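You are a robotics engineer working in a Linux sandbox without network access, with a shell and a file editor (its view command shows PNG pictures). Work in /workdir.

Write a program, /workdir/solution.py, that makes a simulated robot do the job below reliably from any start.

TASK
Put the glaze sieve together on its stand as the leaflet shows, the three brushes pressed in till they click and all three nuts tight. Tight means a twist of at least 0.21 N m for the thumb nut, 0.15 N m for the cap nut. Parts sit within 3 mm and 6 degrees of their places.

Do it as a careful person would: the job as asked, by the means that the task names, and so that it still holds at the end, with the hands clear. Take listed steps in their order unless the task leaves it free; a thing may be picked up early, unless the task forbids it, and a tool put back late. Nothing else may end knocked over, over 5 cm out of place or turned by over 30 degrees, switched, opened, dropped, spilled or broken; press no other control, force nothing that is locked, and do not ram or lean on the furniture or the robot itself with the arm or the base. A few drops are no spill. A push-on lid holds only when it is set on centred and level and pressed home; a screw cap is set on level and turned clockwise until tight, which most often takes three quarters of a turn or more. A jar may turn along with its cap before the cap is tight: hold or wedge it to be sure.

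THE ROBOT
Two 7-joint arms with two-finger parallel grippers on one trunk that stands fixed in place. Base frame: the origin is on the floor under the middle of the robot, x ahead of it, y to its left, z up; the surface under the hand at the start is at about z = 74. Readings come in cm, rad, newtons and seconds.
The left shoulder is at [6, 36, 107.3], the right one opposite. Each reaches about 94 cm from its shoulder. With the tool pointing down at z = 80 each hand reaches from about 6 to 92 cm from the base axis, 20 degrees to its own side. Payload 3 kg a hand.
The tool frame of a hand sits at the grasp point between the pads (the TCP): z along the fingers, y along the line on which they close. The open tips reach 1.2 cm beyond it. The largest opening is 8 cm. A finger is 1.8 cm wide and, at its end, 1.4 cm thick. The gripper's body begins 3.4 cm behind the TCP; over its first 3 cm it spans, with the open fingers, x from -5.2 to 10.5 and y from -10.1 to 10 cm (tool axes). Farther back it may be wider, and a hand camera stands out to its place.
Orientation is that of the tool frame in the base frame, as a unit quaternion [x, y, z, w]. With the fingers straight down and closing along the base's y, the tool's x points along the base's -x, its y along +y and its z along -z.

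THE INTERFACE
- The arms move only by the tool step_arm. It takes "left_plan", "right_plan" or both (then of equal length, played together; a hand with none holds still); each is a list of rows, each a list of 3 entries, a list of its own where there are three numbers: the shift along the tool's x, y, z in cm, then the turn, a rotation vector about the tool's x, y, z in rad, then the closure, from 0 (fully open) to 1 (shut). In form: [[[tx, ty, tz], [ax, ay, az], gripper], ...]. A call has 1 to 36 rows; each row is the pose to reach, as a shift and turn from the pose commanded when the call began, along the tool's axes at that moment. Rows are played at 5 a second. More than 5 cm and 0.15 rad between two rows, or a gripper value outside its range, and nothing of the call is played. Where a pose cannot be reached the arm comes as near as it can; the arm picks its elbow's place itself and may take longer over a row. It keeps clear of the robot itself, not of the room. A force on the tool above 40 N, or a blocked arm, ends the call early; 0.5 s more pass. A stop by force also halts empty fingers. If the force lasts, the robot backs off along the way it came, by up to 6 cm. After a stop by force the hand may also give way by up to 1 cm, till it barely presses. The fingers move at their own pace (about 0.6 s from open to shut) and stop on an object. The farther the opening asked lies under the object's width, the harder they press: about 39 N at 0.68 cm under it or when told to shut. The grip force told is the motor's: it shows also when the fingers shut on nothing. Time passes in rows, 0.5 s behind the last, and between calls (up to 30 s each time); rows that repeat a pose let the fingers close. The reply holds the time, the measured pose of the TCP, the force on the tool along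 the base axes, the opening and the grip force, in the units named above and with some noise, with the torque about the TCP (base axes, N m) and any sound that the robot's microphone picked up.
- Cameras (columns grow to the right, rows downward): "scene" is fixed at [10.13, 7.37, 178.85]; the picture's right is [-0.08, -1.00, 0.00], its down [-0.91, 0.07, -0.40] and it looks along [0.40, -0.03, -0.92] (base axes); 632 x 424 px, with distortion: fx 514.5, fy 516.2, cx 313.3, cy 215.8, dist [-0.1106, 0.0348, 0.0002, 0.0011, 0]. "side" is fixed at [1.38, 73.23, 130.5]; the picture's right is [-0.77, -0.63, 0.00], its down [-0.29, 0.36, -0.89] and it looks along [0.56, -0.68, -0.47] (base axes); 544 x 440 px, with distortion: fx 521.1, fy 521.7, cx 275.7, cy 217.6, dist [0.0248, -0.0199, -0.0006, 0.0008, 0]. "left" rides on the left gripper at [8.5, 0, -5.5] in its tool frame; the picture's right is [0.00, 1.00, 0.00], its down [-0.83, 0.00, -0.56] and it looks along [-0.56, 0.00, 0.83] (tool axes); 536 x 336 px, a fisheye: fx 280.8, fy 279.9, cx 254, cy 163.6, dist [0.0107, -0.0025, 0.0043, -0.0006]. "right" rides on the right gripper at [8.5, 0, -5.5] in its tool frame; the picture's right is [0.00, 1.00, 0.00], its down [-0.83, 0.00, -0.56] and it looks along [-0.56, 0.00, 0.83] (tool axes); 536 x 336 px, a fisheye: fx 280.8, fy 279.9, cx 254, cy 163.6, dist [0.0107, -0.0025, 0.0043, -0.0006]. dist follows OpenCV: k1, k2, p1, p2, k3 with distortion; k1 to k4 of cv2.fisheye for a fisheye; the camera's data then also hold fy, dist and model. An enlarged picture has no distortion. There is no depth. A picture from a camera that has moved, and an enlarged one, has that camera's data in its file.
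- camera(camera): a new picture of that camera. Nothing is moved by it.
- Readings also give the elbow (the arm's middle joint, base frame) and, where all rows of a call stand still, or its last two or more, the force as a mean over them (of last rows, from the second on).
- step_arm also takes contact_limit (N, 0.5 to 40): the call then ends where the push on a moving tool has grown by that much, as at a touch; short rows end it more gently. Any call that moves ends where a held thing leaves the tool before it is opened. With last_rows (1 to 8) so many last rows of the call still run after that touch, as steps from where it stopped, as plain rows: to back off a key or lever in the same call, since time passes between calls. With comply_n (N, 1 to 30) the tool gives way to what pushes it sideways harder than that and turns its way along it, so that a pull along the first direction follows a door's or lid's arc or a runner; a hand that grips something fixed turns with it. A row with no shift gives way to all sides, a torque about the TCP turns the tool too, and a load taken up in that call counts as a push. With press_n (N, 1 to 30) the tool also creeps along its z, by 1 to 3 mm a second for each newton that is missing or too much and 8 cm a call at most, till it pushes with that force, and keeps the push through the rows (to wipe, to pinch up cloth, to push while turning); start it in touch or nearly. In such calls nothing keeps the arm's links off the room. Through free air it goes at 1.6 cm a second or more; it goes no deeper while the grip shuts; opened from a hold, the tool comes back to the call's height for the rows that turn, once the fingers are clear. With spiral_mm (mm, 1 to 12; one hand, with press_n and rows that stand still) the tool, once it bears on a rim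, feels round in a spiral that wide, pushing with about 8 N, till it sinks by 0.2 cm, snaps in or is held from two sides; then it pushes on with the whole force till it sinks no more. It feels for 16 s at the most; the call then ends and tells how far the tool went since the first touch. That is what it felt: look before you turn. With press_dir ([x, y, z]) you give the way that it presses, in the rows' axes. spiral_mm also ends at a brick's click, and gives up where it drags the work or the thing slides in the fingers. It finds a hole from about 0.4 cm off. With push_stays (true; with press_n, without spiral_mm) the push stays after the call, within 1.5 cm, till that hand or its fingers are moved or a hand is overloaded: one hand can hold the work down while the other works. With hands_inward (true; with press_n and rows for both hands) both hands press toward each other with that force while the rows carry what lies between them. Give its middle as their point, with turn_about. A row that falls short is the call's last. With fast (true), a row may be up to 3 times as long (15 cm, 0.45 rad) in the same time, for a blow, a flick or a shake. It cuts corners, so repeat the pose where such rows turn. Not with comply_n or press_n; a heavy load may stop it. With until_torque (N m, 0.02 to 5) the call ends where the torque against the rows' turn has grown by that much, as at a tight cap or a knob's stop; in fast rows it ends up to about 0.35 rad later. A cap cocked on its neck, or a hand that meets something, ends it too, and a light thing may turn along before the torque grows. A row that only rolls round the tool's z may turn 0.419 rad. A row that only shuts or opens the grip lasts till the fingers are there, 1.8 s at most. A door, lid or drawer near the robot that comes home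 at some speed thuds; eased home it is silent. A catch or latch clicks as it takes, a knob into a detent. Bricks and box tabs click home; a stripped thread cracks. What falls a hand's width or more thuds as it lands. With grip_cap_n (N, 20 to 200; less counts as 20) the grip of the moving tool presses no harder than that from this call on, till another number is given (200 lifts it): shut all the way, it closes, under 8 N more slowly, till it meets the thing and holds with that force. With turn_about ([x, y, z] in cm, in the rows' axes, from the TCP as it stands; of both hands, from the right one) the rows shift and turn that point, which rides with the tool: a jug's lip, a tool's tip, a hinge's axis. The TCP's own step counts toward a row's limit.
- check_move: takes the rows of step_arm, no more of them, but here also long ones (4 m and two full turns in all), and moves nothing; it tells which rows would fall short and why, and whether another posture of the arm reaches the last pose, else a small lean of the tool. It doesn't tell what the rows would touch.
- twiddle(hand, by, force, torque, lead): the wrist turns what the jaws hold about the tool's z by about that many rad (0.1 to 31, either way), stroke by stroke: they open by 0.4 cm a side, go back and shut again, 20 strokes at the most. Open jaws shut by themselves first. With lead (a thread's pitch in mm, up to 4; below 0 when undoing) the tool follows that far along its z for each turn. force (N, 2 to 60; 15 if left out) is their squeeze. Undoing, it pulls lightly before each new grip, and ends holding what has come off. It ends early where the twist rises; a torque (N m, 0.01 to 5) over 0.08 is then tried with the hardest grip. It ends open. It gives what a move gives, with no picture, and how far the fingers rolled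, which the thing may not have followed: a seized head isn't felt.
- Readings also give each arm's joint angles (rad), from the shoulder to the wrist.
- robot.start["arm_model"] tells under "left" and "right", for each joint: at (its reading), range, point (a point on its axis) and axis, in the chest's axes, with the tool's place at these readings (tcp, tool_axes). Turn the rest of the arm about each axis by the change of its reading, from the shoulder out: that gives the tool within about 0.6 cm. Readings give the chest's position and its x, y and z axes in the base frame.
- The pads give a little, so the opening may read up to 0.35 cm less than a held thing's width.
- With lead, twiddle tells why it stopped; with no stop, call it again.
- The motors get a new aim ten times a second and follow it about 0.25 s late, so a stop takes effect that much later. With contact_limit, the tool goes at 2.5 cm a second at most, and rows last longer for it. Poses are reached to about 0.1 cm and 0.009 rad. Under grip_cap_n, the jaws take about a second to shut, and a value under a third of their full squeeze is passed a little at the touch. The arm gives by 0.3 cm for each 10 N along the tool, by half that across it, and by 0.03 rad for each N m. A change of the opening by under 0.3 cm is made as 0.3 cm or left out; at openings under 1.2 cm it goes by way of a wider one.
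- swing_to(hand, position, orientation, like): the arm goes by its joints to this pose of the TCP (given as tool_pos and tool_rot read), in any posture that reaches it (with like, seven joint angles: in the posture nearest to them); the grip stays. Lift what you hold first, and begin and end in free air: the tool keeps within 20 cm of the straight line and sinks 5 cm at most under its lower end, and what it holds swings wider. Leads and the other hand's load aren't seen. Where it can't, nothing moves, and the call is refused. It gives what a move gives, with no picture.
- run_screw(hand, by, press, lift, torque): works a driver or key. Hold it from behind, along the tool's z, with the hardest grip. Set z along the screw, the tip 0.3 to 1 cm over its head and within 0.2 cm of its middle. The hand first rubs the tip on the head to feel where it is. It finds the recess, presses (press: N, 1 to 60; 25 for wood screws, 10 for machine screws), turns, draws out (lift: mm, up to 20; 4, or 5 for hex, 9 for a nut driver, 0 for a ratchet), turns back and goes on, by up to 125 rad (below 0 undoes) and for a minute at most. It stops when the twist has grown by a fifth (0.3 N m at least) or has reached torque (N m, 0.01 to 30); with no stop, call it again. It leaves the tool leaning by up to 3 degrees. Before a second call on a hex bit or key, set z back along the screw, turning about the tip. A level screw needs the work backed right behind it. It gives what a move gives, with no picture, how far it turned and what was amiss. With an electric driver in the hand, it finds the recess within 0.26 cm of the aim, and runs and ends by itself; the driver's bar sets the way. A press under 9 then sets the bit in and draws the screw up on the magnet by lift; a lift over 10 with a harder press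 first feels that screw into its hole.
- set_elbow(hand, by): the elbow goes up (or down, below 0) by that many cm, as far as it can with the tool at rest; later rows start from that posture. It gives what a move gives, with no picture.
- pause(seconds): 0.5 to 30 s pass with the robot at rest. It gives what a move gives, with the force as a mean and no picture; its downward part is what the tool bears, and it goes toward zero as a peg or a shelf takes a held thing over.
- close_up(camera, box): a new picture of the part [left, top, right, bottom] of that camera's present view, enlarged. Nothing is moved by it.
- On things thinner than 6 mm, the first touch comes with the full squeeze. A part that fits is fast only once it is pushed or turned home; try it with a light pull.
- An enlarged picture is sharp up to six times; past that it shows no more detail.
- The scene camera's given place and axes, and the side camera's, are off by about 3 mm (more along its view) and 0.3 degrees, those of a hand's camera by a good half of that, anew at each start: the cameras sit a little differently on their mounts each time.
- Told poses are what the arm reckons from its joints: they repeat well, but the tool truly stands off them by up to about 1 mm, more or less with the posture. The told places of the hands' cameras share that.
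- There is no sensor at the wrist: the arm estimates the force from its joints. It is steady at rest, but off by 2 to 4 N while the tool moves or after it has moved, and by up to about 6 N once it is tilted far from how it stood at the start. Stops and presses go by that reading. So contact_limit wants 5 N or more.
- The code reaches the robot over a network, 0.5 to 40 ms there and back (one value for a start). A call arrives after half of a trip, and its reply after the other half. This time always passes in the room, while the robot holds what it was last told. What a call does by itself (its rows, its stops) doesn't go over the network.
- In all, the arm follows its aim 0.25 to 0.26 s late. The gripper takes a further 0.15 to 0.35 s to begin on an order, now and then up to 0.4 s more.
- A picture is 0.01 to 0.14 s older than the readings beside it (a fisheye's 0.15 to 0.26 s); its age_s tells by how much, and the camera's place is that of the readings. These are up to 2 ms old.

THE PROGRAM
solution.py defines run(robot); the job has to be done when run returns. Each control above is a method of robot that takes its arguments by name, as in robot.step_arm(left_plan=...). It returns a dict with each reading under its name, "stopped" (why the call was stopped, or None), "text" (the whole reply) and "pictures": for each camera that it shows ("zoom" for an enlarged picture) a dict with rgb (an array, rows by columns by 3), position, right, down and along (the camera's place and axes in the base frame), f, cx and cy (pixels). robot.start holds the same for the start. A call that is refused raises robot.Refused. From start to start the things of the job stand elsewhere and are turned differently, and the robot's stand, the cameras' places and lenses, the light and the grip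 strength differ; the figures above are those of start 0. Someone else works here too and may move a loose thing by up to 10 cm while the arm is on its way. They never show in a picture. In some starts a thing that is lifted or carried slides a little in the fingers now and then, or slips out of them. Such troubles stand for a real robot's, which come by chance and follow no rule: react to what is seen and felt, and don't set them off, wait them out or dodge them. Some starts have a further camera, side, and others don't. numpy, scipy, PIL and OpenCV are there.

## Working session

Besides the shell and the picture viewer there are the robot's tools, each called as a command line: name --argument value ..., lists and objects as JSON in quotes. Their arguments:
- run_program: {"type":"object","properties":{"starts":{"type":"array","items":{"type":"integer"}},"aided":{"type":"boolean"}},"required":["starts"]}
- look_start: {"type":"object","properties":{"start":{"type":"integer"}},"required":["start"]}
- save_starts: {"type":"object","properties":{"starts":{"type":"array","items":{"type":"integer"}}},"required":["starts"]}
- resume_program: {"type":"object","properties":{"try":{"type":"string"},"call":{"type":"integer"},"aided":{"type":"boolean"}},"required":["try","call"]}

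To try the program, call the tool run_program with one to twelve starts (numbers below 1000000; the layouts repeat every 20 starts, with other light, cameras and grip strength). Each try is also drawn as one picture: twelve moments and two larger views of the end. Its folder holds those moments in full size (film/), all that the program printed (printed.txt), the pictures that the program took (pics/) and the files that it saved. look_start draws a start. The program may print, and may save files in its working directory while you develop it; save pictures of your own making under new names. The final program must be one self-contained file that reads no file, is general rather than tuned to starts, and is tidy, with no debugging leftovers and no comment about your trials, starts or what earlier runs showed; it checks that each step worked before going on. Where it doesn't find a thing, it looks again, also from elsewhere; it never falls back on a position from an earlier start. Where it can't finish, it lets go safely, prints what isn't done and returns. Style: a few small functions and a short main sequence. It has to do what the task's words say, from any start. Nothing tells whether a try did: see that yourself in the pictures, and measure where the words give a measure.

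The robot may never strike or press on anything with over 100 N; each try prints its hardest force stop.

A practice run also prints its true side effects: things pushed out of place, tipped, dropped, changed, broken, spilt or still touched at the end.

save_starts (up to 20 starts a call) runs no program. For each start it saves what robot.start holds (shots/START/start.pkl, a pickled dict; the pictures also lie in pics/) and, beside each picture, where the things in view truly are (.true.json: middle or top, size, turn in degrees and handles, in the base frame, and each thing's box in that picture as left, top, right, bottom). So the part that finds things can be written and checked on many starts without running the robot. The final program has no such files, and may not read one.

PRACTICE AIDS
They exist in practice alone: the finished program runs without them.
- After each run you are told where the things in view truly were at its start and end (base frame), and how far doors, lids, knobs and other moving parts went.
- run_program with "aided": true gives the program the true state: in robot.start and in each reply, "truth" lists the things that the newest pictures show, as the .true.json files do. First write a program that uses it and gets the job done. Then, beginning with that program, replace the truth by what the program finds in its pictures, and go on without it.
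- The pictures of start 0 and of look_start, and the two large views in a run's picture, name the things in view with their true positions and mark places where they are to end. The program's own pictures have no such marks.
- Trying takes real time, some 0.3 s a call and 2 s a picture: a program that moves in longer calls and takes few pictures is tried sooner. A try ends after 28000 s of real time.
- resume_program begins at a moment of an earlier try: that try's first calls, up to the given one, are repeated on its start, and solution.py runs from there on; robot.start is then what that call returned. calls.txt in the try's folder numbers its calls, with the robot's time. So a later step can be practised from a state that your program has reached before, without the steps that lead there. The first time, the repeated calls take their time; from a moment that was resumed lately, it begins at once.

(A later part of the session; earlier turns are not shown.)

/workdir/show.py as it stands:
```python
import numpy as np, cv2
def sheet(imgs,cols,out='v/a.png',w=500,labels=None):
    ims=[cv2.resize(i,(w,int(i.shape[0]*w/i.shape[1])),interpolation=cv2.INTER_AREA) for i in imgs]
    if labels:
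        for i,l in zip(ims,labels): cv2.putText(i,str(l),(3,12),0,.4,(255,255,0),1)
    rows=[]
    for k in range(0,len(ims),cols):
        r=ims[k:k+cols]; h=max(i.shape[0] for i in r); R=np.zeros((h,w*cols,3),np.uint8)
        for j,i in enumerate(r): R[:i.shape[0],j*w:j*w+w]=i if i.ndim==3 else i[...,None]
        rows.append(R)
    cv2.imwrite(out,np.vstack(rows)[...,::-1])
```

run_program --starts '[1300,1304,1305,1307,1308,1309,1310,1311,1315,1316,1319,1328]'

```text
start 1300: the program ran to its end; ended at 1515 s after 666 calls; force stops 0; side effects: none; picture: runs/064_start1300/film.png
truly, at the start (base frame, cm): mesh screen middle [35.0, 27.5, 75.8], turned 96.0 degrees; brush rotor middle [45.6, -13.3, 78.9], turned -34.0 degrees; sieve hopper middle [54.1, 34.0, 77.0], turned -86.0 degrees; sieve bridge middle [73.4, -25.4, 74.6], turned 150.0 degrees; brass bush middle [50.0, -30.1, 75.1], turned 29.0 degrees; sieve crank middle [68.9, 4.3, 76.3], turned -107.0 degrees; sieve brush middle [62.5, 11.1, 75.7], turned -116.0 degrees; sieve brush middle [65.8, -7.2, 75.7], turned -179.0 degrees; sieve brush middle [57.0, -12.2, 75.7], turned 117.0 degrees; thumb nut middle [59.9, 21.5, 74.7], turned -22.0 degrees; thumb nut middle [38.2, 9.0, 74.7], turned -146.0 degrees; cap nut middle [36.2, 2.5, 74.9], turned -9.0 degrees; leaflet middle [82.9, 11.7, 87.3], turned -85.0 degrees; catch bowl middle [50.6, 8.0, 76.3], turned 6.0 degrees
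truly, at the end (base frame, cm): mesh screen middle [50.5, 8.0, 82.2], turned 82.0 degrees; brush rotor middle [51.3, 8.1, 87.1], turned -86.0 degrees; sieve hopper middle [50.5, 8.1, 84.0], turned -107.0 degrees; sieve bridge middle [50.6, 8.1, 87.6], turned -84.0 degrees; brass bush middle [50.5, 8.1, 88.1], turned 67.0 degrees; sieve crank middle [50.9, 5.6, 91.9], turned -81.0 degrees; sieve brush middle [53.8, 8.3, 82.6], turned -101.0 degrees; sieve brush middle [49.0, 5.1, 82.6], turned 4.0 degrees; sieve brush middle [48.7, 10.8, 82.6], turned 171.0 degrees; thumb nut middle [49.6, 17.7, 89.0], turned -3.0 degrees; thumb nut middle [51.7, -1.6, 89.0], turned 91.0 degrees; cap nut middle [50.5, 8.0, 91.7], turned 76.0 degrees
The sieve is together.
real 1531 s

start 1304: the program ran to its end; ended at 1650 s after 735 calls; force stops 0; side effects: none; picture: runs/064_start1304/film.png
truly, at the start (base frame, cm): mesh screen middle [63.2, 14.9, 75.8], turned 180.0 degrees; brush rotor middle [61.3, -38.4, 78.9], turned -45.0 degrees; sieve hopper middle [79.4, 4.9, 77.0], turned -104.0 degrees; sieve bridge middle [73.9, -40.4, 74.6], turned -87.0 degrees; brass bush middle [45.7, -51.1, 75.1], turned 153.0 degrees; sieve crank middle [46.7, -5.9, 76.3], turned -96.0 degrees; sieve brush middle [45.2, -22.5, 75.7], turned 6.0 degrees; sieve brush middle [53.1, -21.2, 75.7], turned 98.0 degrees; sieve brush middle [79.1, -23.8, 75.7], turned 178.0 degrees; thumb nut middle [74.0, -22.1, 74.7], turned -140.0 degrees; thumb nut middle [81.6, -8.0, 74.7], turned -87.0 degrees; cap nut middle [49.0, 12.1, 74.9], turned -9.0 degrees
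truly, at the end (base frame, cm): mesh screen middle [63.7, -13.4, 82.2], turned -175.0 degrees; brush rotor middle [64.4, -13.7, 87.1], turned -105.0 degrees; sieve hopper middle [63.7, -13.4, 84.0], turned -81.0 degrees; sieve bridge middle [63.7, -13.4, 87.6], turned -102.0 degrees; brass bush middle [63.7, -13.4, 88.1], turned -170.0 degrees; sieve crank middle [63.2, -15.9, 91.9], turned -100.0 degrees; sieve brush middle [62.8, -10.3, 82.6], turned 51.0 degrees; sieve brush middle [66.8, -14.3, 82.6], turned -107.0 degrees; sieve brush middle [61.3, -15.8, 82.6], turned 78.0 degrees; thumb nut middle [61.7, -22.9, 89.0], turned -168.0 degrees; thumb nut middle [65.9, -3.9, 89.0], turned -158.0 degrees; cap nut middle [63.7, -13.5, 91.7], turned -159.0 degrees
Mishap: the hopper is not where it was.
The sieve is together.
real 1675 s

start 1305: the program ran to its end; ended at 1535 s after 675 calls; force stops 0; side effects: none; picture: runs/064_start1305/film.png
truly, at the start (base frame, cm): mesh screen middle [51.7, 46.2, 75.8], turned -114.0 degrees; brush rotor middle [55.0, -12.0, 78.9], turned -59.0 degrees; sieve hopper middle [72.7, 34.9, 77.0], turned 111.0 degrees; sieve bridge middle [70.8, -29.8, 74.6], turned 143.0 degrees; brass bush middle [54.2, -22.2, 75.1], turned 115.0 degrees; sieve crank middle [78.2, 10.4, 76.3], turned 97.0 degrees; sieve brush middle [58.6, -2.2, 75.7], turned -8.0 degrees; sieve brush middle [48.2, 8.5, 75.7], turned -162.0 degrees; sieve brush middle [76.4, 1.7, 75.7], turned 42.0 degrees; thumb nut middle [53.6, 24.4, 74.7], turned -163.0 degrees; thumb nut middle [48.0, 25.4, 74.7], turned 31.0 degrees; cap nut middle [82.3, -8.3, 74.9], turned -55.0 degrees; catch bowl middle [66.7, 12.1, 76.3], turned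 2.0 degrees
truly, at the end (base frame, cm): mesh screen middle [66.8, 12.0, 82.2], turned -141.0 degrees; brush rotor middle [67.6, 12.0, 87.1], turned -90.0 degrees; sieve hopper middle [66.8, 12.1, 84.0], turned 136.0 degrees; sieve bridge middle [66.8, 12.0, 87.6], turned -88.0 degrees; brass bush middle [66.8, 12.0, 88.2], turned 93.0 degrees; sieve crank middle [67.0, 9.5, 91.9], turned -85.0 degrees; sieve brush middle [70.1, 12.0, 82.6], turned -27.0 degrees; sieve brush middle [65.2, 14.8, 82.6], turned 57.0 degrees; sieve brush middle [65.2, 9.1, 82.6], turned 119.0 degrees; thumb nut middle [66.4, 21.8, 89.0], turned 158.0 degrees; thumb nut middle [67.1, 2.4, 89.0], turned 31.0 degrees; cap nut middle [66.8, 12.0, 91.7], turned -152.0 degrees
The sieve is together.
real 1588 s

start 1307: the program ran to its end; ended at 1539 s after 685 calls; force stops 0; side effects: none; picture: runs/064_start1307/film.png
truly, at the start (base frame, cm): mesh screen middle [38.6, 37.7, 75.8], turned 13.0 degrees; brush rotor middle [43.6, -11.4, 78.9], turned -125.0 degrees; sieve hopper middle [56.8, 35.4, 77.0], turned -95.0 degrees; sieve bridge middle [53.6, -14.3, 74.6], turned -96.0 degrees; brass bush middle [39.2, -25.9, 75.1], turned -158.0 degrees; sieve crank middle [68.8, -19.2, 76.3], turned -177.0 degrees; sieve brush middle [30.6, -25.4, 75.7], turned 155.0 degrees; sieve brush middle [42.1, 2.2, 75.7], turned 151.0 degrees; sieve brush middle [69.0, -11.9, 75.7], turned -54.0 degrees; thumb nut middle [61.5, -2.0, 74.7], turned 43.0 degrees; thumb nut middle [60.5, 5.2, 74.7], turned 128.0 degrees; cap nut middle [65.1, 22.6, 74.9], turned -103.0 degrees; catch bowl middle [50.7, 12.3, 76.3], turned -1.0 degrees; leaflet middle [78.1, 14.9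, 87.3], turned -90.0 degrees
truly, at the end (base frame, cm): mesh screen middle [50.7, 12.3, 82.2], turned -6.0 degrees; brush rotor middle [51.5, 12.3, 87.1], turned -94.0 degrees; sieve hopper middle [50.6, 12.3, 84.0], turned -75.0 degrees; sieve bridge middle [50.6, 12.3, 87.6], turned -91.0 degrees; brass bush middle [50.7, 12.3, 88.1], turned -139.0 degrees; sieve crank middle [50.8, 9.8, 91.9], turned -88.0 degrees; sieve brush middle [54.0, 12.1, 82.6], turned 20.0 degrees; sieve brush middle [49.2, 15.3, 82.6], turned 29.0 degrees; sieve brush middle [48.9, 9.6, 82.6], turned 14.0 degrees; thumb nut middle [50.5, 2.6, 89.0], turned -62.0 degrees; thumb nut middle [50.8, 22.0, 89.0], turned 29.0 degrees; cap nut middle [50.7, 12.3, 91.7], turned -77.0 degrees
The sieve is together.
real 1538 s

start 1308: the program ran to its end; ended at 1615 s after 704 calls; force stops 1, the hardest at 40 N; side effects: none; picture: runs/064_start1308/film.png
truly, at the start (base frame, cm): mesh screen middle [51.3, 29.6, 75.8], turned -103.0 degrees; brush rotor middle [41.6, -1.3, 78.9], turned 176.0 degrees; sieve hopper middle [71.9, 38.7, 77.0], turned -93.0 degrees; sieve bridge middle [69.8, -19.4, 74.6], turned -39.0 degrees; brass bush middle [53.9, -23.4, 75.1], turned -133.0 degrees; sieve crank middle [72.4, 22.9, 76.3], turned 38.0 degrees; sieve brush middle [38.4, -23.4, 75.7], turned 7.0 degrees; sieve brush middle [49.1, 10.4, 75.7], turned -4.0 degrees; sieve brush middle [46.1, -17.8, 75.7], turned -127.0 degrees; thumb nut middle [62.3, -1.8, 74.7], turned 70.0 degrees; thumb nut middle [44.6, 20.1, 74.7], turned 158.0 degrees; cap nut middle [49.3, 16.9, 74.9], turned 105.0 degrees; catch bowl middle [60.7, 13.2, 76.3], turned -13.0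 degrees
truly, at the end (base frame, cm): mesh screen middle [60.6, 13.2, 82.2], turned -126.0 degrees; brush rotor middle [61.4, 13.1, 87.1], turned -105.0 degrees; sieve hopper middle [60.7, 13.2, 84.0], turned -104.0 degrees; sieve bridge middle [60.6, 13.2, 87.6], turned 78.0 degrees; brass bush middle [60.6, 13.3, 88.2], turned -101.0 degrees; sieve crank middle [60.2, 10.8, 91.9], turned -100.0 degrees; sieve brush middle [63.8, 12.4, 82.6], turned -41.0 degrees; sieve brush middle [59.7, 16.5, 82.6], turned -109.0 degrees; sieve brush middle [58.2, 11.0, 82.6], turned 30.0 degrees; thumb nut middle [58.5, 3.7, 89.0], turned 47.0 degrees; thumb nut middle [62.8, 22.7, 89.0], turned 168.0 degrees; cap nut middle [60.6, 13.3, 91.7], turned 132.0 degrees
Mishap: the bush slipped out of the fingers.
The sieve is together.
real 1697 s

start 1309: the program ran to its end; ended at 1464 s after 639 calls; force stops 1, the hardest at 40 N; side effects: none; picture: runs/064_start1309/film.png
truly, at the start (base frame, cm): mesh screen middle [48.3, 28.8, 75.8], turned 98.0 degrees; brush rotor middle [44.7, -12.8, 78.9], turned -4.0 degrees; sieve hopper middle [68.2, 31.4, 77.0], turned 92.0 degrees; sieve bridge middle [71.6, -24.9, 74.6], turned -97.0 degrees; brass bush middle [59.7, -25.3, 75.1], turned 77.0 degrees; sieve crank middle [85.7, -24.2, 76.3], turned -160.0 degrees; sieve brush middle [42.1, -24.2, 75.7], turned -106.0 degrees; sieve brush middle [53.0, -33.9, 75.7], turned 165.0 degrees; sieve brush middle [73.2, -4.3, 75.7], turned -53.0 degrees; thumb nut middle [48.2, 9.9, 74.7], turned -39.0 degrees; thumb nut middle [55.0, -13.6, 74.7], turned 105.0 degrees; cap nut middle [45.5, 5.2, 74.9], turned -3.0 degrees; catch bowl middle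 [63.1, 4.3, 76.3], turned -5.0 degrees
truly, at the end (base frame, cm): mesh screen middle [63.1, 4.3, 82.2], turned 84.0 degrees; brush rotor middle [63.9, 4.2, 87.1], turned -98.0 degrees; sieve hopper middle [63.0, 4.3, 84.0], turned 39.0 degrees; sieve bridge middle [63.0, 4.3, 87.6], turned -95.0 degrees; brass bush middle [63.1, 4.3, 88.1], turned 101.0 degrees; sieve crank middle [63.0, 1.8, 91.9], turned -93.0 degrees; sieve brush middle [61.9, 7.3, 82.6], turned -51.0 degrees; sieve brush middle [61.1, 1.7, 82.6], turned -13.0 degrees; sieve brush middle [66.4, 3.8, 82.7], turned 20.0 degrees; thumb nut middle [64.0, 13.9, 89.0], turned -33.0 degrees; thumb nut middle [62.2, -5.4, 89.0], turned 105.0 degrees; cap nut middle [63.1, 4.3, 91.7], turned -93.0 degrees
The sieve is together.
real 1507 s

start 1310: the program ran to its end; ended at 1552 s after 715 calls; force stops 0; side effects: none; picture: runs/064_start1310/film.png
truly, at the start (base frame, cm): mesh screen middle [49.1, 31.5, 75.8], turned -13.0 degrees; brush rotor middle [39.4, -20.0, 78.9], turned 61.0 degrees; sieve hopper middle [67.1, 18.9, 77.0], turned -16.0 degrees; sieve bridge middle [61.4, -20.9, 74.6], turned -180.0 degrees; brass bush middle [47.3, -26.6, 75.1], turned 155.0 degrees; sieve crank middle [72.9, -38.3, 76.3], turned -152.0 degrees; sieve brush middle [48.7, -32.1, 75.7], turned -120.0 degrees; sieve brush middle [72.4, -1.8, 75.7], turned -143.0 degrees; sieve brush middle [62.8, -38.3, 75.7], turned 79.0 degrees; thumb nut middle [44.0, 8.4, 74.7], turned 161.0 degrees; thumb nut middle [43.2, 1.0, 74.7], turned 123.0 degrees; cap nut middle [68.8, 4.2, 74.9], turned -27.0 degrees; catch bowl middle [57.4, -2.3, 76.3], turned -11.0 degrees
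truly, at the end (base frame, cm): mesh screen middle [57.4, -2.2, 82.2], turned 6.0 degrees; brush rotor middle [58.2, -2.4, 87.1], turned -104.0 degrees; sieve hopper middle [57.3, -2.3, 84.0], turned -14.0 degrees; sieve bridge middle [57.5, -2.3, 87.6], turned 79.0 degrees; brass bush middle [57.5, -2.2, 88.2], turned 178.0 degrees; sieve crank middle [57.0, -4.7, 91.9], turned -99.0 degrees; sieve brush middle [60.6, -3.0, 82.6], turned 178.0 degrees; sieve brush middle [55.1, -4.6, 82.6], turned 144.0 degrees; sieve brush middle [56.5, 1.0, 82.6], turned 144.0 degrees; thumb nut middle [59.1, 7.2, 89.0], turned 136.0 degrees; thumb nut middle [55.6, -11.9, 89.0], turned 96.0 degrees; cap nut middle [57.4, -2.2, 91.7], turned 102.0 degrees
Mishap: the screen slipped out of the fingers.
The sieve is together.
real 1686 s

start 1311: the program ran to its end; ended at 2018 s after 943 calls; force stops 0; side effects: none; picture: runs/064_start1311/film.png
truly, at the start (base frame, cm): mesh screen middle [48.5, 24.3, 75.8], turned -4.0 degrees; brush rotor middle [54.7, -33.2, 78.9], turned 140.0 degrees; sieve hopper middle [65.3, 28.7, 77.0], turned 99.0 degrees; sieve bridge middle [73.0, -24.2, 74.6], turned -53.0 degrees; brass bush middle [86.4, -18.4, 75.1], turned -94.0 degrees; sieve crank middle [52.4, -12.9, 76.3], turned -116.0 degrees; sieve brush middle [79.9, 18.4, 75.7], turned -163.0 degrees; sieve brush middle [53.3, 5.9, 75.7], turned -151.0 degrees; sieve brush middle [56.1, -21.1, 75.7], turned 47.0 degrees; thumb nut middle [42.3, 10.9, 74.7], turned -9.0 degrees; thumb nut middle [53.1, -1.6, 74.7], turned -179.0 degrees; cap nut middle [70.9, -8.6, 74.9], turned -55.0 degrees; catch bowl middle [63.0, 7.1, 76.3], turned 9.0 degrees
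truly, at the end (base frame, cm): mesh screen middle [63.1, 7.0, 82.2], turned 7.0 degrees; brush rotor middle [63.9, 7.1, 87.1], turned -84.0 degrees; sieve hopper middle [63.0, 7.0, 84.0], turned 132.0 degrees; sieve bridge middle [63.1, 7.0, 87.6], turned 99.0 degrees; brass bush middle [63.1, 7.0, 88.1], turned -164.0 degrees; sieve crank middle [63.6, 4.5, 91.9], turned -79.0 degrees; sieve brush middle [66.4, 7.3, 82.6], turned 39.0 degrees; sieve brush middle [61.7, 4.0, 82.6], turned -84.0 degrees; sieve brush middle [61.2, 9.7, 82.6], turned 89.0 degrees; thumb nut middle [61.5, 16.7, 89.0], turned -13.0 degrees; thumb nut middle [64.6, -2.5, 89.0], turned -177.0 degrees; cap nut middle [63.1, 7.0, 91.7], turned -30.0 degrees
Mishap: the square of the shaft can't be made out.
Mishap: the square of the shaft can't be made out.
Mishap: the square of the shaft can't be made out.
Mishap: the square of the shaft can't be made out.
Mishap: the square of the shaft can't be made out.
Mishap: the square of the shaft can't be made out.
The sieve is together.
real 1965 s

start 1315: the program ran to its end; ended at 1481 s after 599 calls; force stops 0; side effects: none; picture: runs/064_start1315/film.png
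truly, at the start (base frame, cm): mesh screen middle [43.0, 28.6, 75.8], turned 159.0 degrees; brush rotor middle [38.4, -10.7, 78.9], turned 177.0 degrees; sieve hopper middle [63.3, 36.3, 77.0], turned 163.0 degrees; sieve bridge middle [60.8, -28.5, 74.6], turned 97.0 degrees; brass bush middle [26.4, -10.5, 75.1], turned 21.0 degrees; sieve crank middle [36.6, -32.2, 76.3], turned -66.0 degrees; sieve brush middle [59.8, 10.4, 75.7], turned 178.0 degrees; sieve brush middle [38.1, -18.3, 75.7], turned 76.0 degrees; sieve brush middle [52.9, -34.8, 75.7], turned 75.0 degrees; thumb nut middle [67.1, 6.7, 74.7], turned -101.0 degrees; thumb nut middle [61.3, -7.0, 74.7], turned 1.0 degrees; cap nut middle [39.6, 5.2, 74.9], turned -119.0 degrees; catch bowl middle [51.8, -0.1, 76.3], turned -4.0 degrees; leaflet middle [82.2, -10.6, 87.3], turned -100.0 degrees
truly, at the end (base frame, cm): mesh screen middle [51.8, -0.1, 82.2], turned 155.0 degrees; brush rotor middle [52.6, -0.2, 87.1], turned -97.0 degrees; sieve hopper middle [51.9, 0.0, 84.0], turned 91.0 degrees; sieve bridge middle [51.8, -0.1, 87.6], turned 86.0 degrees; brass bush middle [51.8, -0.1, 88.2], turned 73.0 degrees; sieve crank middle [51.7, -2.6, 91.9], turned -92.0 degrees; sieve brush middle [50.5, 2.9, 82.6], turned -108.0 degrees; sieve brush middle [49.8, -2.7, 82.6], turned -111.0 degrees; sieve brush middle [55.0, -0.5, 82.6], turned 17.0 degrees; thumb nut middle [52.5, 9.6, 89.0], turned -57.0 degrees; thumb nut middle [51.2, -9.8, 89.0], turned -70.0 degrees; cap nut middle [51.8, -0.1, 91.7], turned -136.0 degrees
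The sieve is together.
real 1557 s

start 1316: the program ran to its end; ended at 1426 s after 625 calls; force stops 0; side effects: none; picture: runs/064_start1316/film.png
truly, at the start (base frame, cm): mesh screen middle [36.8, 13.2, 75.8], turned 1.0 degrees; brush rotor middle [33.0, -23.1, 78.9], turned 126.0 degrees; sieve hopper middle [57.1, 23.2, 77.0], turned 9.0 degrees; sieve bridge middle [67.4, -14.8, 74.6], turned 86.0 degrees; brass bush middle [56.1, -24.8, 75.1], turned -145.0 degrees; sieve crank middle [63.0, -33.8, 76.3], turned 60.0 degrees; sieve brush middle [57.4, -18.4, 75.7], turned -10.0 degrees; sieve brush middle [43.9, -41.6, 75.7], turned -79.0 degrees; sieve brush middle [43.0, -25.5, 75.7], turned 127.0 degrees; thumb nut middle [67.6, 3.3, 74.7], turned 141.0 degrees; thumb nut middle [32.0, 2.7, 74.7], turned -166.0 degrees; cap nut middle [48.6, -19.8, 74.9], turned -1.0 degrees; catch bowl middle [51.3, -3.1, 76.3], turned -6.0 degrees; leaflet middle [82.6, -8.0, 87.3], turned -93.0 degrees
truly, at the end (base frame, cm): mesh screen middle [51.4, -3.2, 82.2], turned 12.0 degrees; brush rotor middle [52.2, -3.2, 87.1], turned -97.0 degrees; sieve hopper middle [51.3, -3.1, 84.0], turned -43.0 degrees; sieve bridge middle [51.4, -3.1, 87.6], turned 84.0 degrees; brass bush middle [51.3, -3.1, 88.2], turned -111.0 degrees; sieve crank middle [51.2, -5.6, 91.9], turned -92.0 degrees; sieve brush middle [49.5, -5.8, 82.6], turned 114.0 degrees; sieve brush middle [50.2, -0.1, 82.6], turned 14.0 degrees; sieve brush middle [54.7, -3.6, 82.7], turned 58.0 degrees; thumb nut middle [52.3, 6.5, 89.0], turned -128.0 degrees; thumb nut middle [50.3, -12.8, 89.0], turned -141.0 degrees; cap nut middle [51.2, -3.1, 91.7], turned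 76.0 degrees
The sieve is together.
real 1521 s

start 1319: the program ran to its end; ended at 1502 s after 649 calls; force stops 0; side effects: none; picture: runs/064_start1319/film.png
truly, at the start (base frame, cm): mesh screen middle [45.5, 38.0, 75.8], turned -159.0 degrees; brush rotor middle [42.6, -32.4, 78.9], turned 173.0 degrees; sieve hopper middle [64.6, 28.4, 77.0], turned 66.0 degrees; sieve bridge middle [56.2, -34.8, 74.6], turned 87.0 degrees; brass bush middle [48.7, -14.2, 75.1], turned -137.0 degrees; sieve crank middle [43.8, -1.5, 76.3], turned 107.0 degrees; sieve brush middle [54.2, -8.3, 75.7], turned -50.0 degrees; sieve brush middle [79.7, -19.2, 75.7], turned -26.0 degrees; sieve brush middle [46.1, -24.2, 75.7], turned 86.0 degrees; thumb nut middle [42.2, -10.5, 74.7], turned -172.0 degrees; thumb nut middle [38.0, 9.9, 74.7], turned -161.0 degrees; cap nut middle [35.6, -10.5, 74.9], turned -138.0 degrees; catch bowl middle [55.4, 5.3, 76.3], turned -4.0 degrees
truly, at the end (base frame, cm): mesh screen middle [55.3, 5.3, 82.2], turned 177.0 degrees; brush rotor middle [56.2, 5.2, 87.1], turned -96.0 degrees; sieve hopper middle [55.4, 5.3, 84.0], turned 74.0 degrees; sieve bridge middle [55.4, 5.3, 87.6], turned 86.0 degrees; brass bush middle [55.4, 5.3, 88.2], turned -110.0 degrees; sieve crank middle [55.3, 2.8, 91.9], turned -90.0 degrees; sieve brush middle [53.4, 2.6, 82.6], turned -64.0 degrees; sieve brush middle [58.6, 5.0, 82.6], turned 48.0 degrees; sieve brush middle [54.0, 8.3, 82.6], turned 161.0 degrees; thumb nut middle [54.8, -4.4, 89.0], turned 148.0 degrees; thumb nut middle [56.0, 15.0, 89.0], turned -179.0 degrees; cap nut middle [55.3, 5.3, 91.7], turned 147.0 degrees
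The sieve is together.
real 1523 s

start 1328: the program ran to its end; ended at 1489 s after 652 calls; force stops 1, the hardest at 49 N; side effects: none; picture: runs/064_start1328/film.png
truly, at the start (base frame, cm): mesh screen middle [51.3, 29.6, 75.8], turned -103.0 degrees; brush rotor middle [41.6, -1.3, 78.9], turned 176.0 degrees; sieve hopper middle [71.9, 38.7, 77.0], turned -93.0 degrees; sieve bridge middle [69.8, -19.4, 74.6], turned -39.0 degrees; brass bush middle [53.9, -23.4, 75.1], turned -133.0 degrees; sieve crank middle [72.4, 22.9, 76.3], turned 38.0 degrees; sieve brush middle [38.4, -23.4, 75.7], turned 7.0 degrees; sieve brush middle [49.1, 10.4, 75.7], turned -4.0 degrees; sieve brush middle [46.1, -17.8, 75.7], turned -127.0 degrees; thumb nut middle [62.3, -1.8, 74.7], turned 70.0 degrees; thumb nut middle [44.6, 20.1, 74.7], turned 158.0 degrees; cap nut middle [49.3, 16.9, 74.9], turned 105.0 degrees; catch bowl middle [60.7, 13.2, 76.3], turned -13.0 degrees; leaflet middle [90.4, 7.9, 87.3], turned -103.0 degrees
truly, at the end (base frame, cm): mesh screen middle [60.6, 13.1, 82.2], turned -123.0 degrees; brush rotor middle [61.4, 12.9, 87.1], turned -106.0 degrees; sieve hopper middle [60.7, 13.1, 84.0], turned -103.0 degrees; sieve bridge middle [60.6, 13.1, 87.6], turned 78.0 degrees; brass bush middle [60.6, 13.1, 88.1], turned -148.0 degrees; sieve crank middle [60.1, 10.6, 91.9], turned -101.0 degrees; sieve brush middle [63.8, 12.2, 82.6], turned -30.0 degrees; sieve brush middle [59.8, 16.3, 82.6], turned -82.0 degrees; sieve brush middle [58.2, 10.8, 82.6], turned 30.0 degrees; thumb nut middle [58.5, 3.7, 89.0], turned 44.0 degrees; thumb nut middle [62.8, 22.7, 89.0], turned 160.0 degrees; cap nut middle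 [60.6, 13.1, 91.7], turned 162.0 degrees
The sieve is together.
real 1589 s
```

```bash
cd /workdir && cp -r src src_064 && wc -l src/*.py && grep -n "def read_rotor" -A45 src/d_job.py
```

```text
  379 src/a_geo.py
  240 src/b_vision.py
  227 src/c_arm.py
  817 src/d_job.py
 1663 total
602:def read_rotor(bench):
603-    """Measures how the rotor is turned: the square on its shaft leaves four ways, and the rings tell which."""
604-    rotor = bench.part("rotor")
605-    square = moved(rotor.frame, SQUARE.middle)
606-    arm = bench.handiest(lambda arm: arm.upright(square))
607-    arm.open(5)
608-    bench.bring(arm, arm.upright(square) @ pose((-3, 0, -5.2)))
609-    others = [*bench.things(rotor), arm.body]
610-    frame, share = best_fit(arm.view(square, 2.2), SQUARE, [rotor.frame @ pose(yaw=yaw) for yaw in range(0, 90, 10)],
611-                            (0.22, 0.22, 0, 0, 0, 4), others)
612-    if share < 0.66:
613-        raise Trouble("the square of the shaft can't be made out")
614-    picture = arm.view(rotor.middle, 7)
615-    rotor.frame = max((frame @ pose(yaw=yaw) for yaw in range(0, 360, 90)),
616-                      key=lambda way: fit(picture, ROTOR, way, (0, 0, 0, 1.5, 1.5, 1), others, pose(square))[1])
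617-
618-
619-def blocking_poses(bench, helper, direction):
620-    """The way of a level hand whose open fingers go round the knob of a crank that points in this direction."""
621-    return [helper.home, pose((55, 36 * helper.sign, 108), -90 * helper.sign, 135),
622-            *(pose(bench.stand[:3, 3] + out * heading(direction) + (0, 0, up), direction + 180, 80)
623-              for out, up in ((19, 32), (19, 19.2), (11, 19.2), (5.8, 19.2)))]
624-
625-
626-def turn_to_helper(bench, arm, seat):
627-    """Turns the crank that was just set on to where one hand can hold it while the other reaches the shaft."""
628-    now, axis = yaw_of(arm.frame @ arm.held), pose(seat.base[:3, 3])
629-
630-    def turned(angle):
631-        return axis @ pose((0, 0, 0.15), angle) @ inv(axis) @ arm.frame
632-
633-    def effort(option):
634-        helper, turn = option
635-        turner = bench.other(helper)
636-        return (max(map(helper.strain, blocking_poses(bench, helper, now + turn))) + abs(turn) / 150
637-                + turner.strain(turner.upright(arm.frame[:3, 3])))
638-
639-    options = [(helper, (yaw_of(bench.stand) + helper.sign * side - now) % 360 - back)
640-               for helper, side, back in product(bench.arms, (58, 122), (0, 360))]
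641-    for leeway, (helper, turn) in product((both(8), [0]), sorted(options, key=effort)):
642-        if (abs(arm.twist(arm.frame[:3, 3], yaw_of(arm.frame)) + turn) < 158
643-                and arm.reaches(turned(turn), raised(turned(turn), 5))
644-                and all(helper.reaches(*blocking_poses(bench, helper, now + turn + off)) for off in leeway)):
645-            arm.move(*map(turned, np.linspace(0, turn, int(abs(turn) / 5) + 2)))
646-            seat.base = axis @ pose(yaw=turn) @ inv(axis) @ seat.base
647-            return
```

```bash
cd /workdir && cat lib.py vf.py && W=200 ./lg 064 1311 "square" 30
```

```text
import pickle,glob,time,sys
from show import sheet
from dev import load
for f in ('a_geo','b_vision'): exec(open(f'/workdir/src/{f}.py').read())
np.set_printoptions(precision=2,suppress=True,linewidth=160)
K=[0,1,3,4,5,6,8,9,13,15,18]
def data(k): return pickle.load(open(f'/workdir/data/{k}.pkl','rb'))
SH={'mesh screen':SCREEN,'brush rotor':ROTOR,'sieve hopper':HOPPER,'sieve bridge':BRIDGE,'brass bush':BUSH,'sieve crank':CRANK,'sieve brush':BRUSH,'thumb nut':NUT,'cap nut':CAP}
def tpose(t):
    F=pose(t['centre'][:2]+[t['foot_top_z'][0]],t['yaw'])
    if t['name']=='brush rotor': F=F@pose((0,-.82,0),90)
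    if t['name']=='sieve crank': F=F@pose((-2.55,0,0))
    return F
def H(pr):
    F=np.eye(4); F[:3,3],F[:3,:3]=pr; return F
def draw(pic,things,others=(),s=2,crop=False):
    im=cv2.resize(np.uint8(pic.rgb.clip(0,255)),None,fx=s,fy=s,interpolation=cv2.INTER_CUBIC); U=[]
    for sh,F in things:
        p,_=sh.edges(.1*sh.radius**.5,moved(inv(F),pic.eye)); p=moved(F,p); p=p[pic.frames(p)]; p=p[pic.unhidden(p,list(things)+list(others))]
        for u in (pic.project(p)+.5)*s-.5: cv2.circle(im,tuple(np.rint(u*8).astype(int)),9,(0,255,0),-1,cv2.LINE_AA,3); U.append(u)
    if crop and U:
        U=np.array(U); c=(U.min(0)+U.max(0))/2; r=np.ptp(U,axis=0).max()*.6; im=cv2.getRectSubPix(im,(int(2*r),int(2*r)),tuple(c))
    return im
def calib(k):
    D=data(k); C={}
    for h in ('left','right'):
        e=D[h][1]; F=H(e['pose']); p=Picture(e['zoom']); G,s=fit(p,pads(e['w']),F,(.2,.2,.2,.15,.15,.15),pivot=pose(p.eye)); C[h]=inv(G)@F
    return C
def handpose(d):
    r,dn,al=(np.array(d[k]) for k in ('right','down','along')); a=np.arctan2(.562,.827)
    x=-np.cos(a)*dn-np.sin(a)*al; z=-np.sin(a)*dn+np.cos(a)*al; R=np.c_[x,r,z]; return H((d['position']-R@[8.5,0,-5.5],R))
def loadall(p):
    out=[]
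    with open(p,'rb') as f:
        while True:
            try: out.append(pickle.load(f))
            except EOFError: return out
def runfits(run,k): return [dict(e,dir=f'/workdir/runs/{run}_start{k}') for e in loadall(f'/workdir/runs/{run}_start{k}/fits.pkl')]
def picof(e):
    p=Picture(dict(e['data'],rgb=cv2.imread(e['dir']+'/p%03d.jpg'%e['n'])[...,::-1])); p.eye,p.axes=e['eye'],e['axes']; return p
def othersof(e): return [(globals()[a] if isinstance(a,str) else gripper(round(a,1)),b) for a,b in e['others']]
# vf.py RUN START n n n ... : overlay best fit of each picture -> v/a.png  (n+'r' = raw)
from lib import *
E=runfits(sys.argv[1],sys.argv[2]); ims=[]; lab=[]
for a in sys.argv[3:]:
    es=[e for e in E if e['n']==int(a.rstrip('r'))]; best={}
    for e in es:
        if e['shape'] not in best or e['share']>best[e['shape']]['share']: best[e['shape']]=e
    ims.append(draw(picof(es[0]),[] if a[-1]=='r' else [(globals()[e['shape']],e['out']) for e in best.values() if e['shape']!='pads'],s=1)); lab.append(a+' '+' '.join('%s %.2f'%(e['shape'],e['share']) for e in best.values()))
n=len(ims); sheet(ims,min(n,4),'v/a.png',min(560,1280//min(n,4)),lab)
1031 1073 read_rotor TROUBLE the square of the shaft can't be made out
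1035 1081 free_hands ok
1054 1098 read_rotor TROUBLE the square of the shaft can't be made out
1057 1106 free_hands ok
1076 1122 read_rotor TROUBLE the square of the shaft can't be made out
1079 1130 free_hands ok
1143 1206 elbow right [34.83, -55.0, 109.92] [-0.27 -0.69 -0.27]
1203 1287 elbow right [34.91, -55.01, 109.87] [-0.19 -0.7 -0.34]
1208 1295 read_rotor TROUBLE the square of the shaft can't be made out
1211 1303 free_hands ok
1229 1319 read_rotor TROUBLE the square of the shaft can't be made out
1232 1327 free_hands ok
1260 1360 elbow right [34.93, -55.03, 109.84] [-0.36 -0.67 -0.2 ]
1298 1406 elbow right [34.97, -55.08, 109.86] [-0.24 -0.69 -0.3 ]
1324 1446 elbow right [35.0, -55.06, 109.85] [-0.48 -0.66 -0.1 ]
1363 1495 read_rotor TROUBLE the square of the shaft can't be made out
1366 1503 free_hands ok
1382 1517 elbow left [63.68, 4.15, 96.15] [0.1 0.49 0.46]
1386 1521 fit <lambda> p173 ROTOR 0.45 [63.08 7.13 82.2 ] y102.2 t1.0 d [-0.13 -0.07 -0. ] 
1386 1521 fit <lambda> p173 ROTOR 0.60 [63.09 7.16 82.2 ] y-166.5 t0.9 d [-0.12 -0.05 -0. ] 
1386 1521 fit <lambda> p173 ROTOR 0.47 [62.94 7.36 82.2 ] y-77.9 t2.1 d [-0.27 0.16 -0. ] 
1386 1521 fit <lambda> p173 ROTOR 0.43 [63.18 7.24 82.2 ] y11.9 t0.4 d [-0.03 0.04 -0. ] 
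1386 1521 read_rotor [63.21 7.2 82.2 ] y-168.0 t0.0
1387 1521 in_reach plan_to_seat 0 None
1389 1521 in_reach plan_to_open_spot 150 crank 1.0 left [ 53. -11. 75. -115. 0. 0.] [ 44. 19. 75. -40. 0. 0.]
1392 1529 elbow left [53.42, -11.2, 84.98] [0.66 0.65 0.14]
1395 1533 recognise p174 crank r2 0.69 [ 53.51 -10.63 74. ] y-116.1 t0.0
1395 1533 look_at ok 0.22
1399 1540 pick_up ok
1407 1551 step_arm 781 left {'cl': 7} [44.04, 18.73, 75.29] F [-0.4, -1.1, -3.1] w 2.12 []
```

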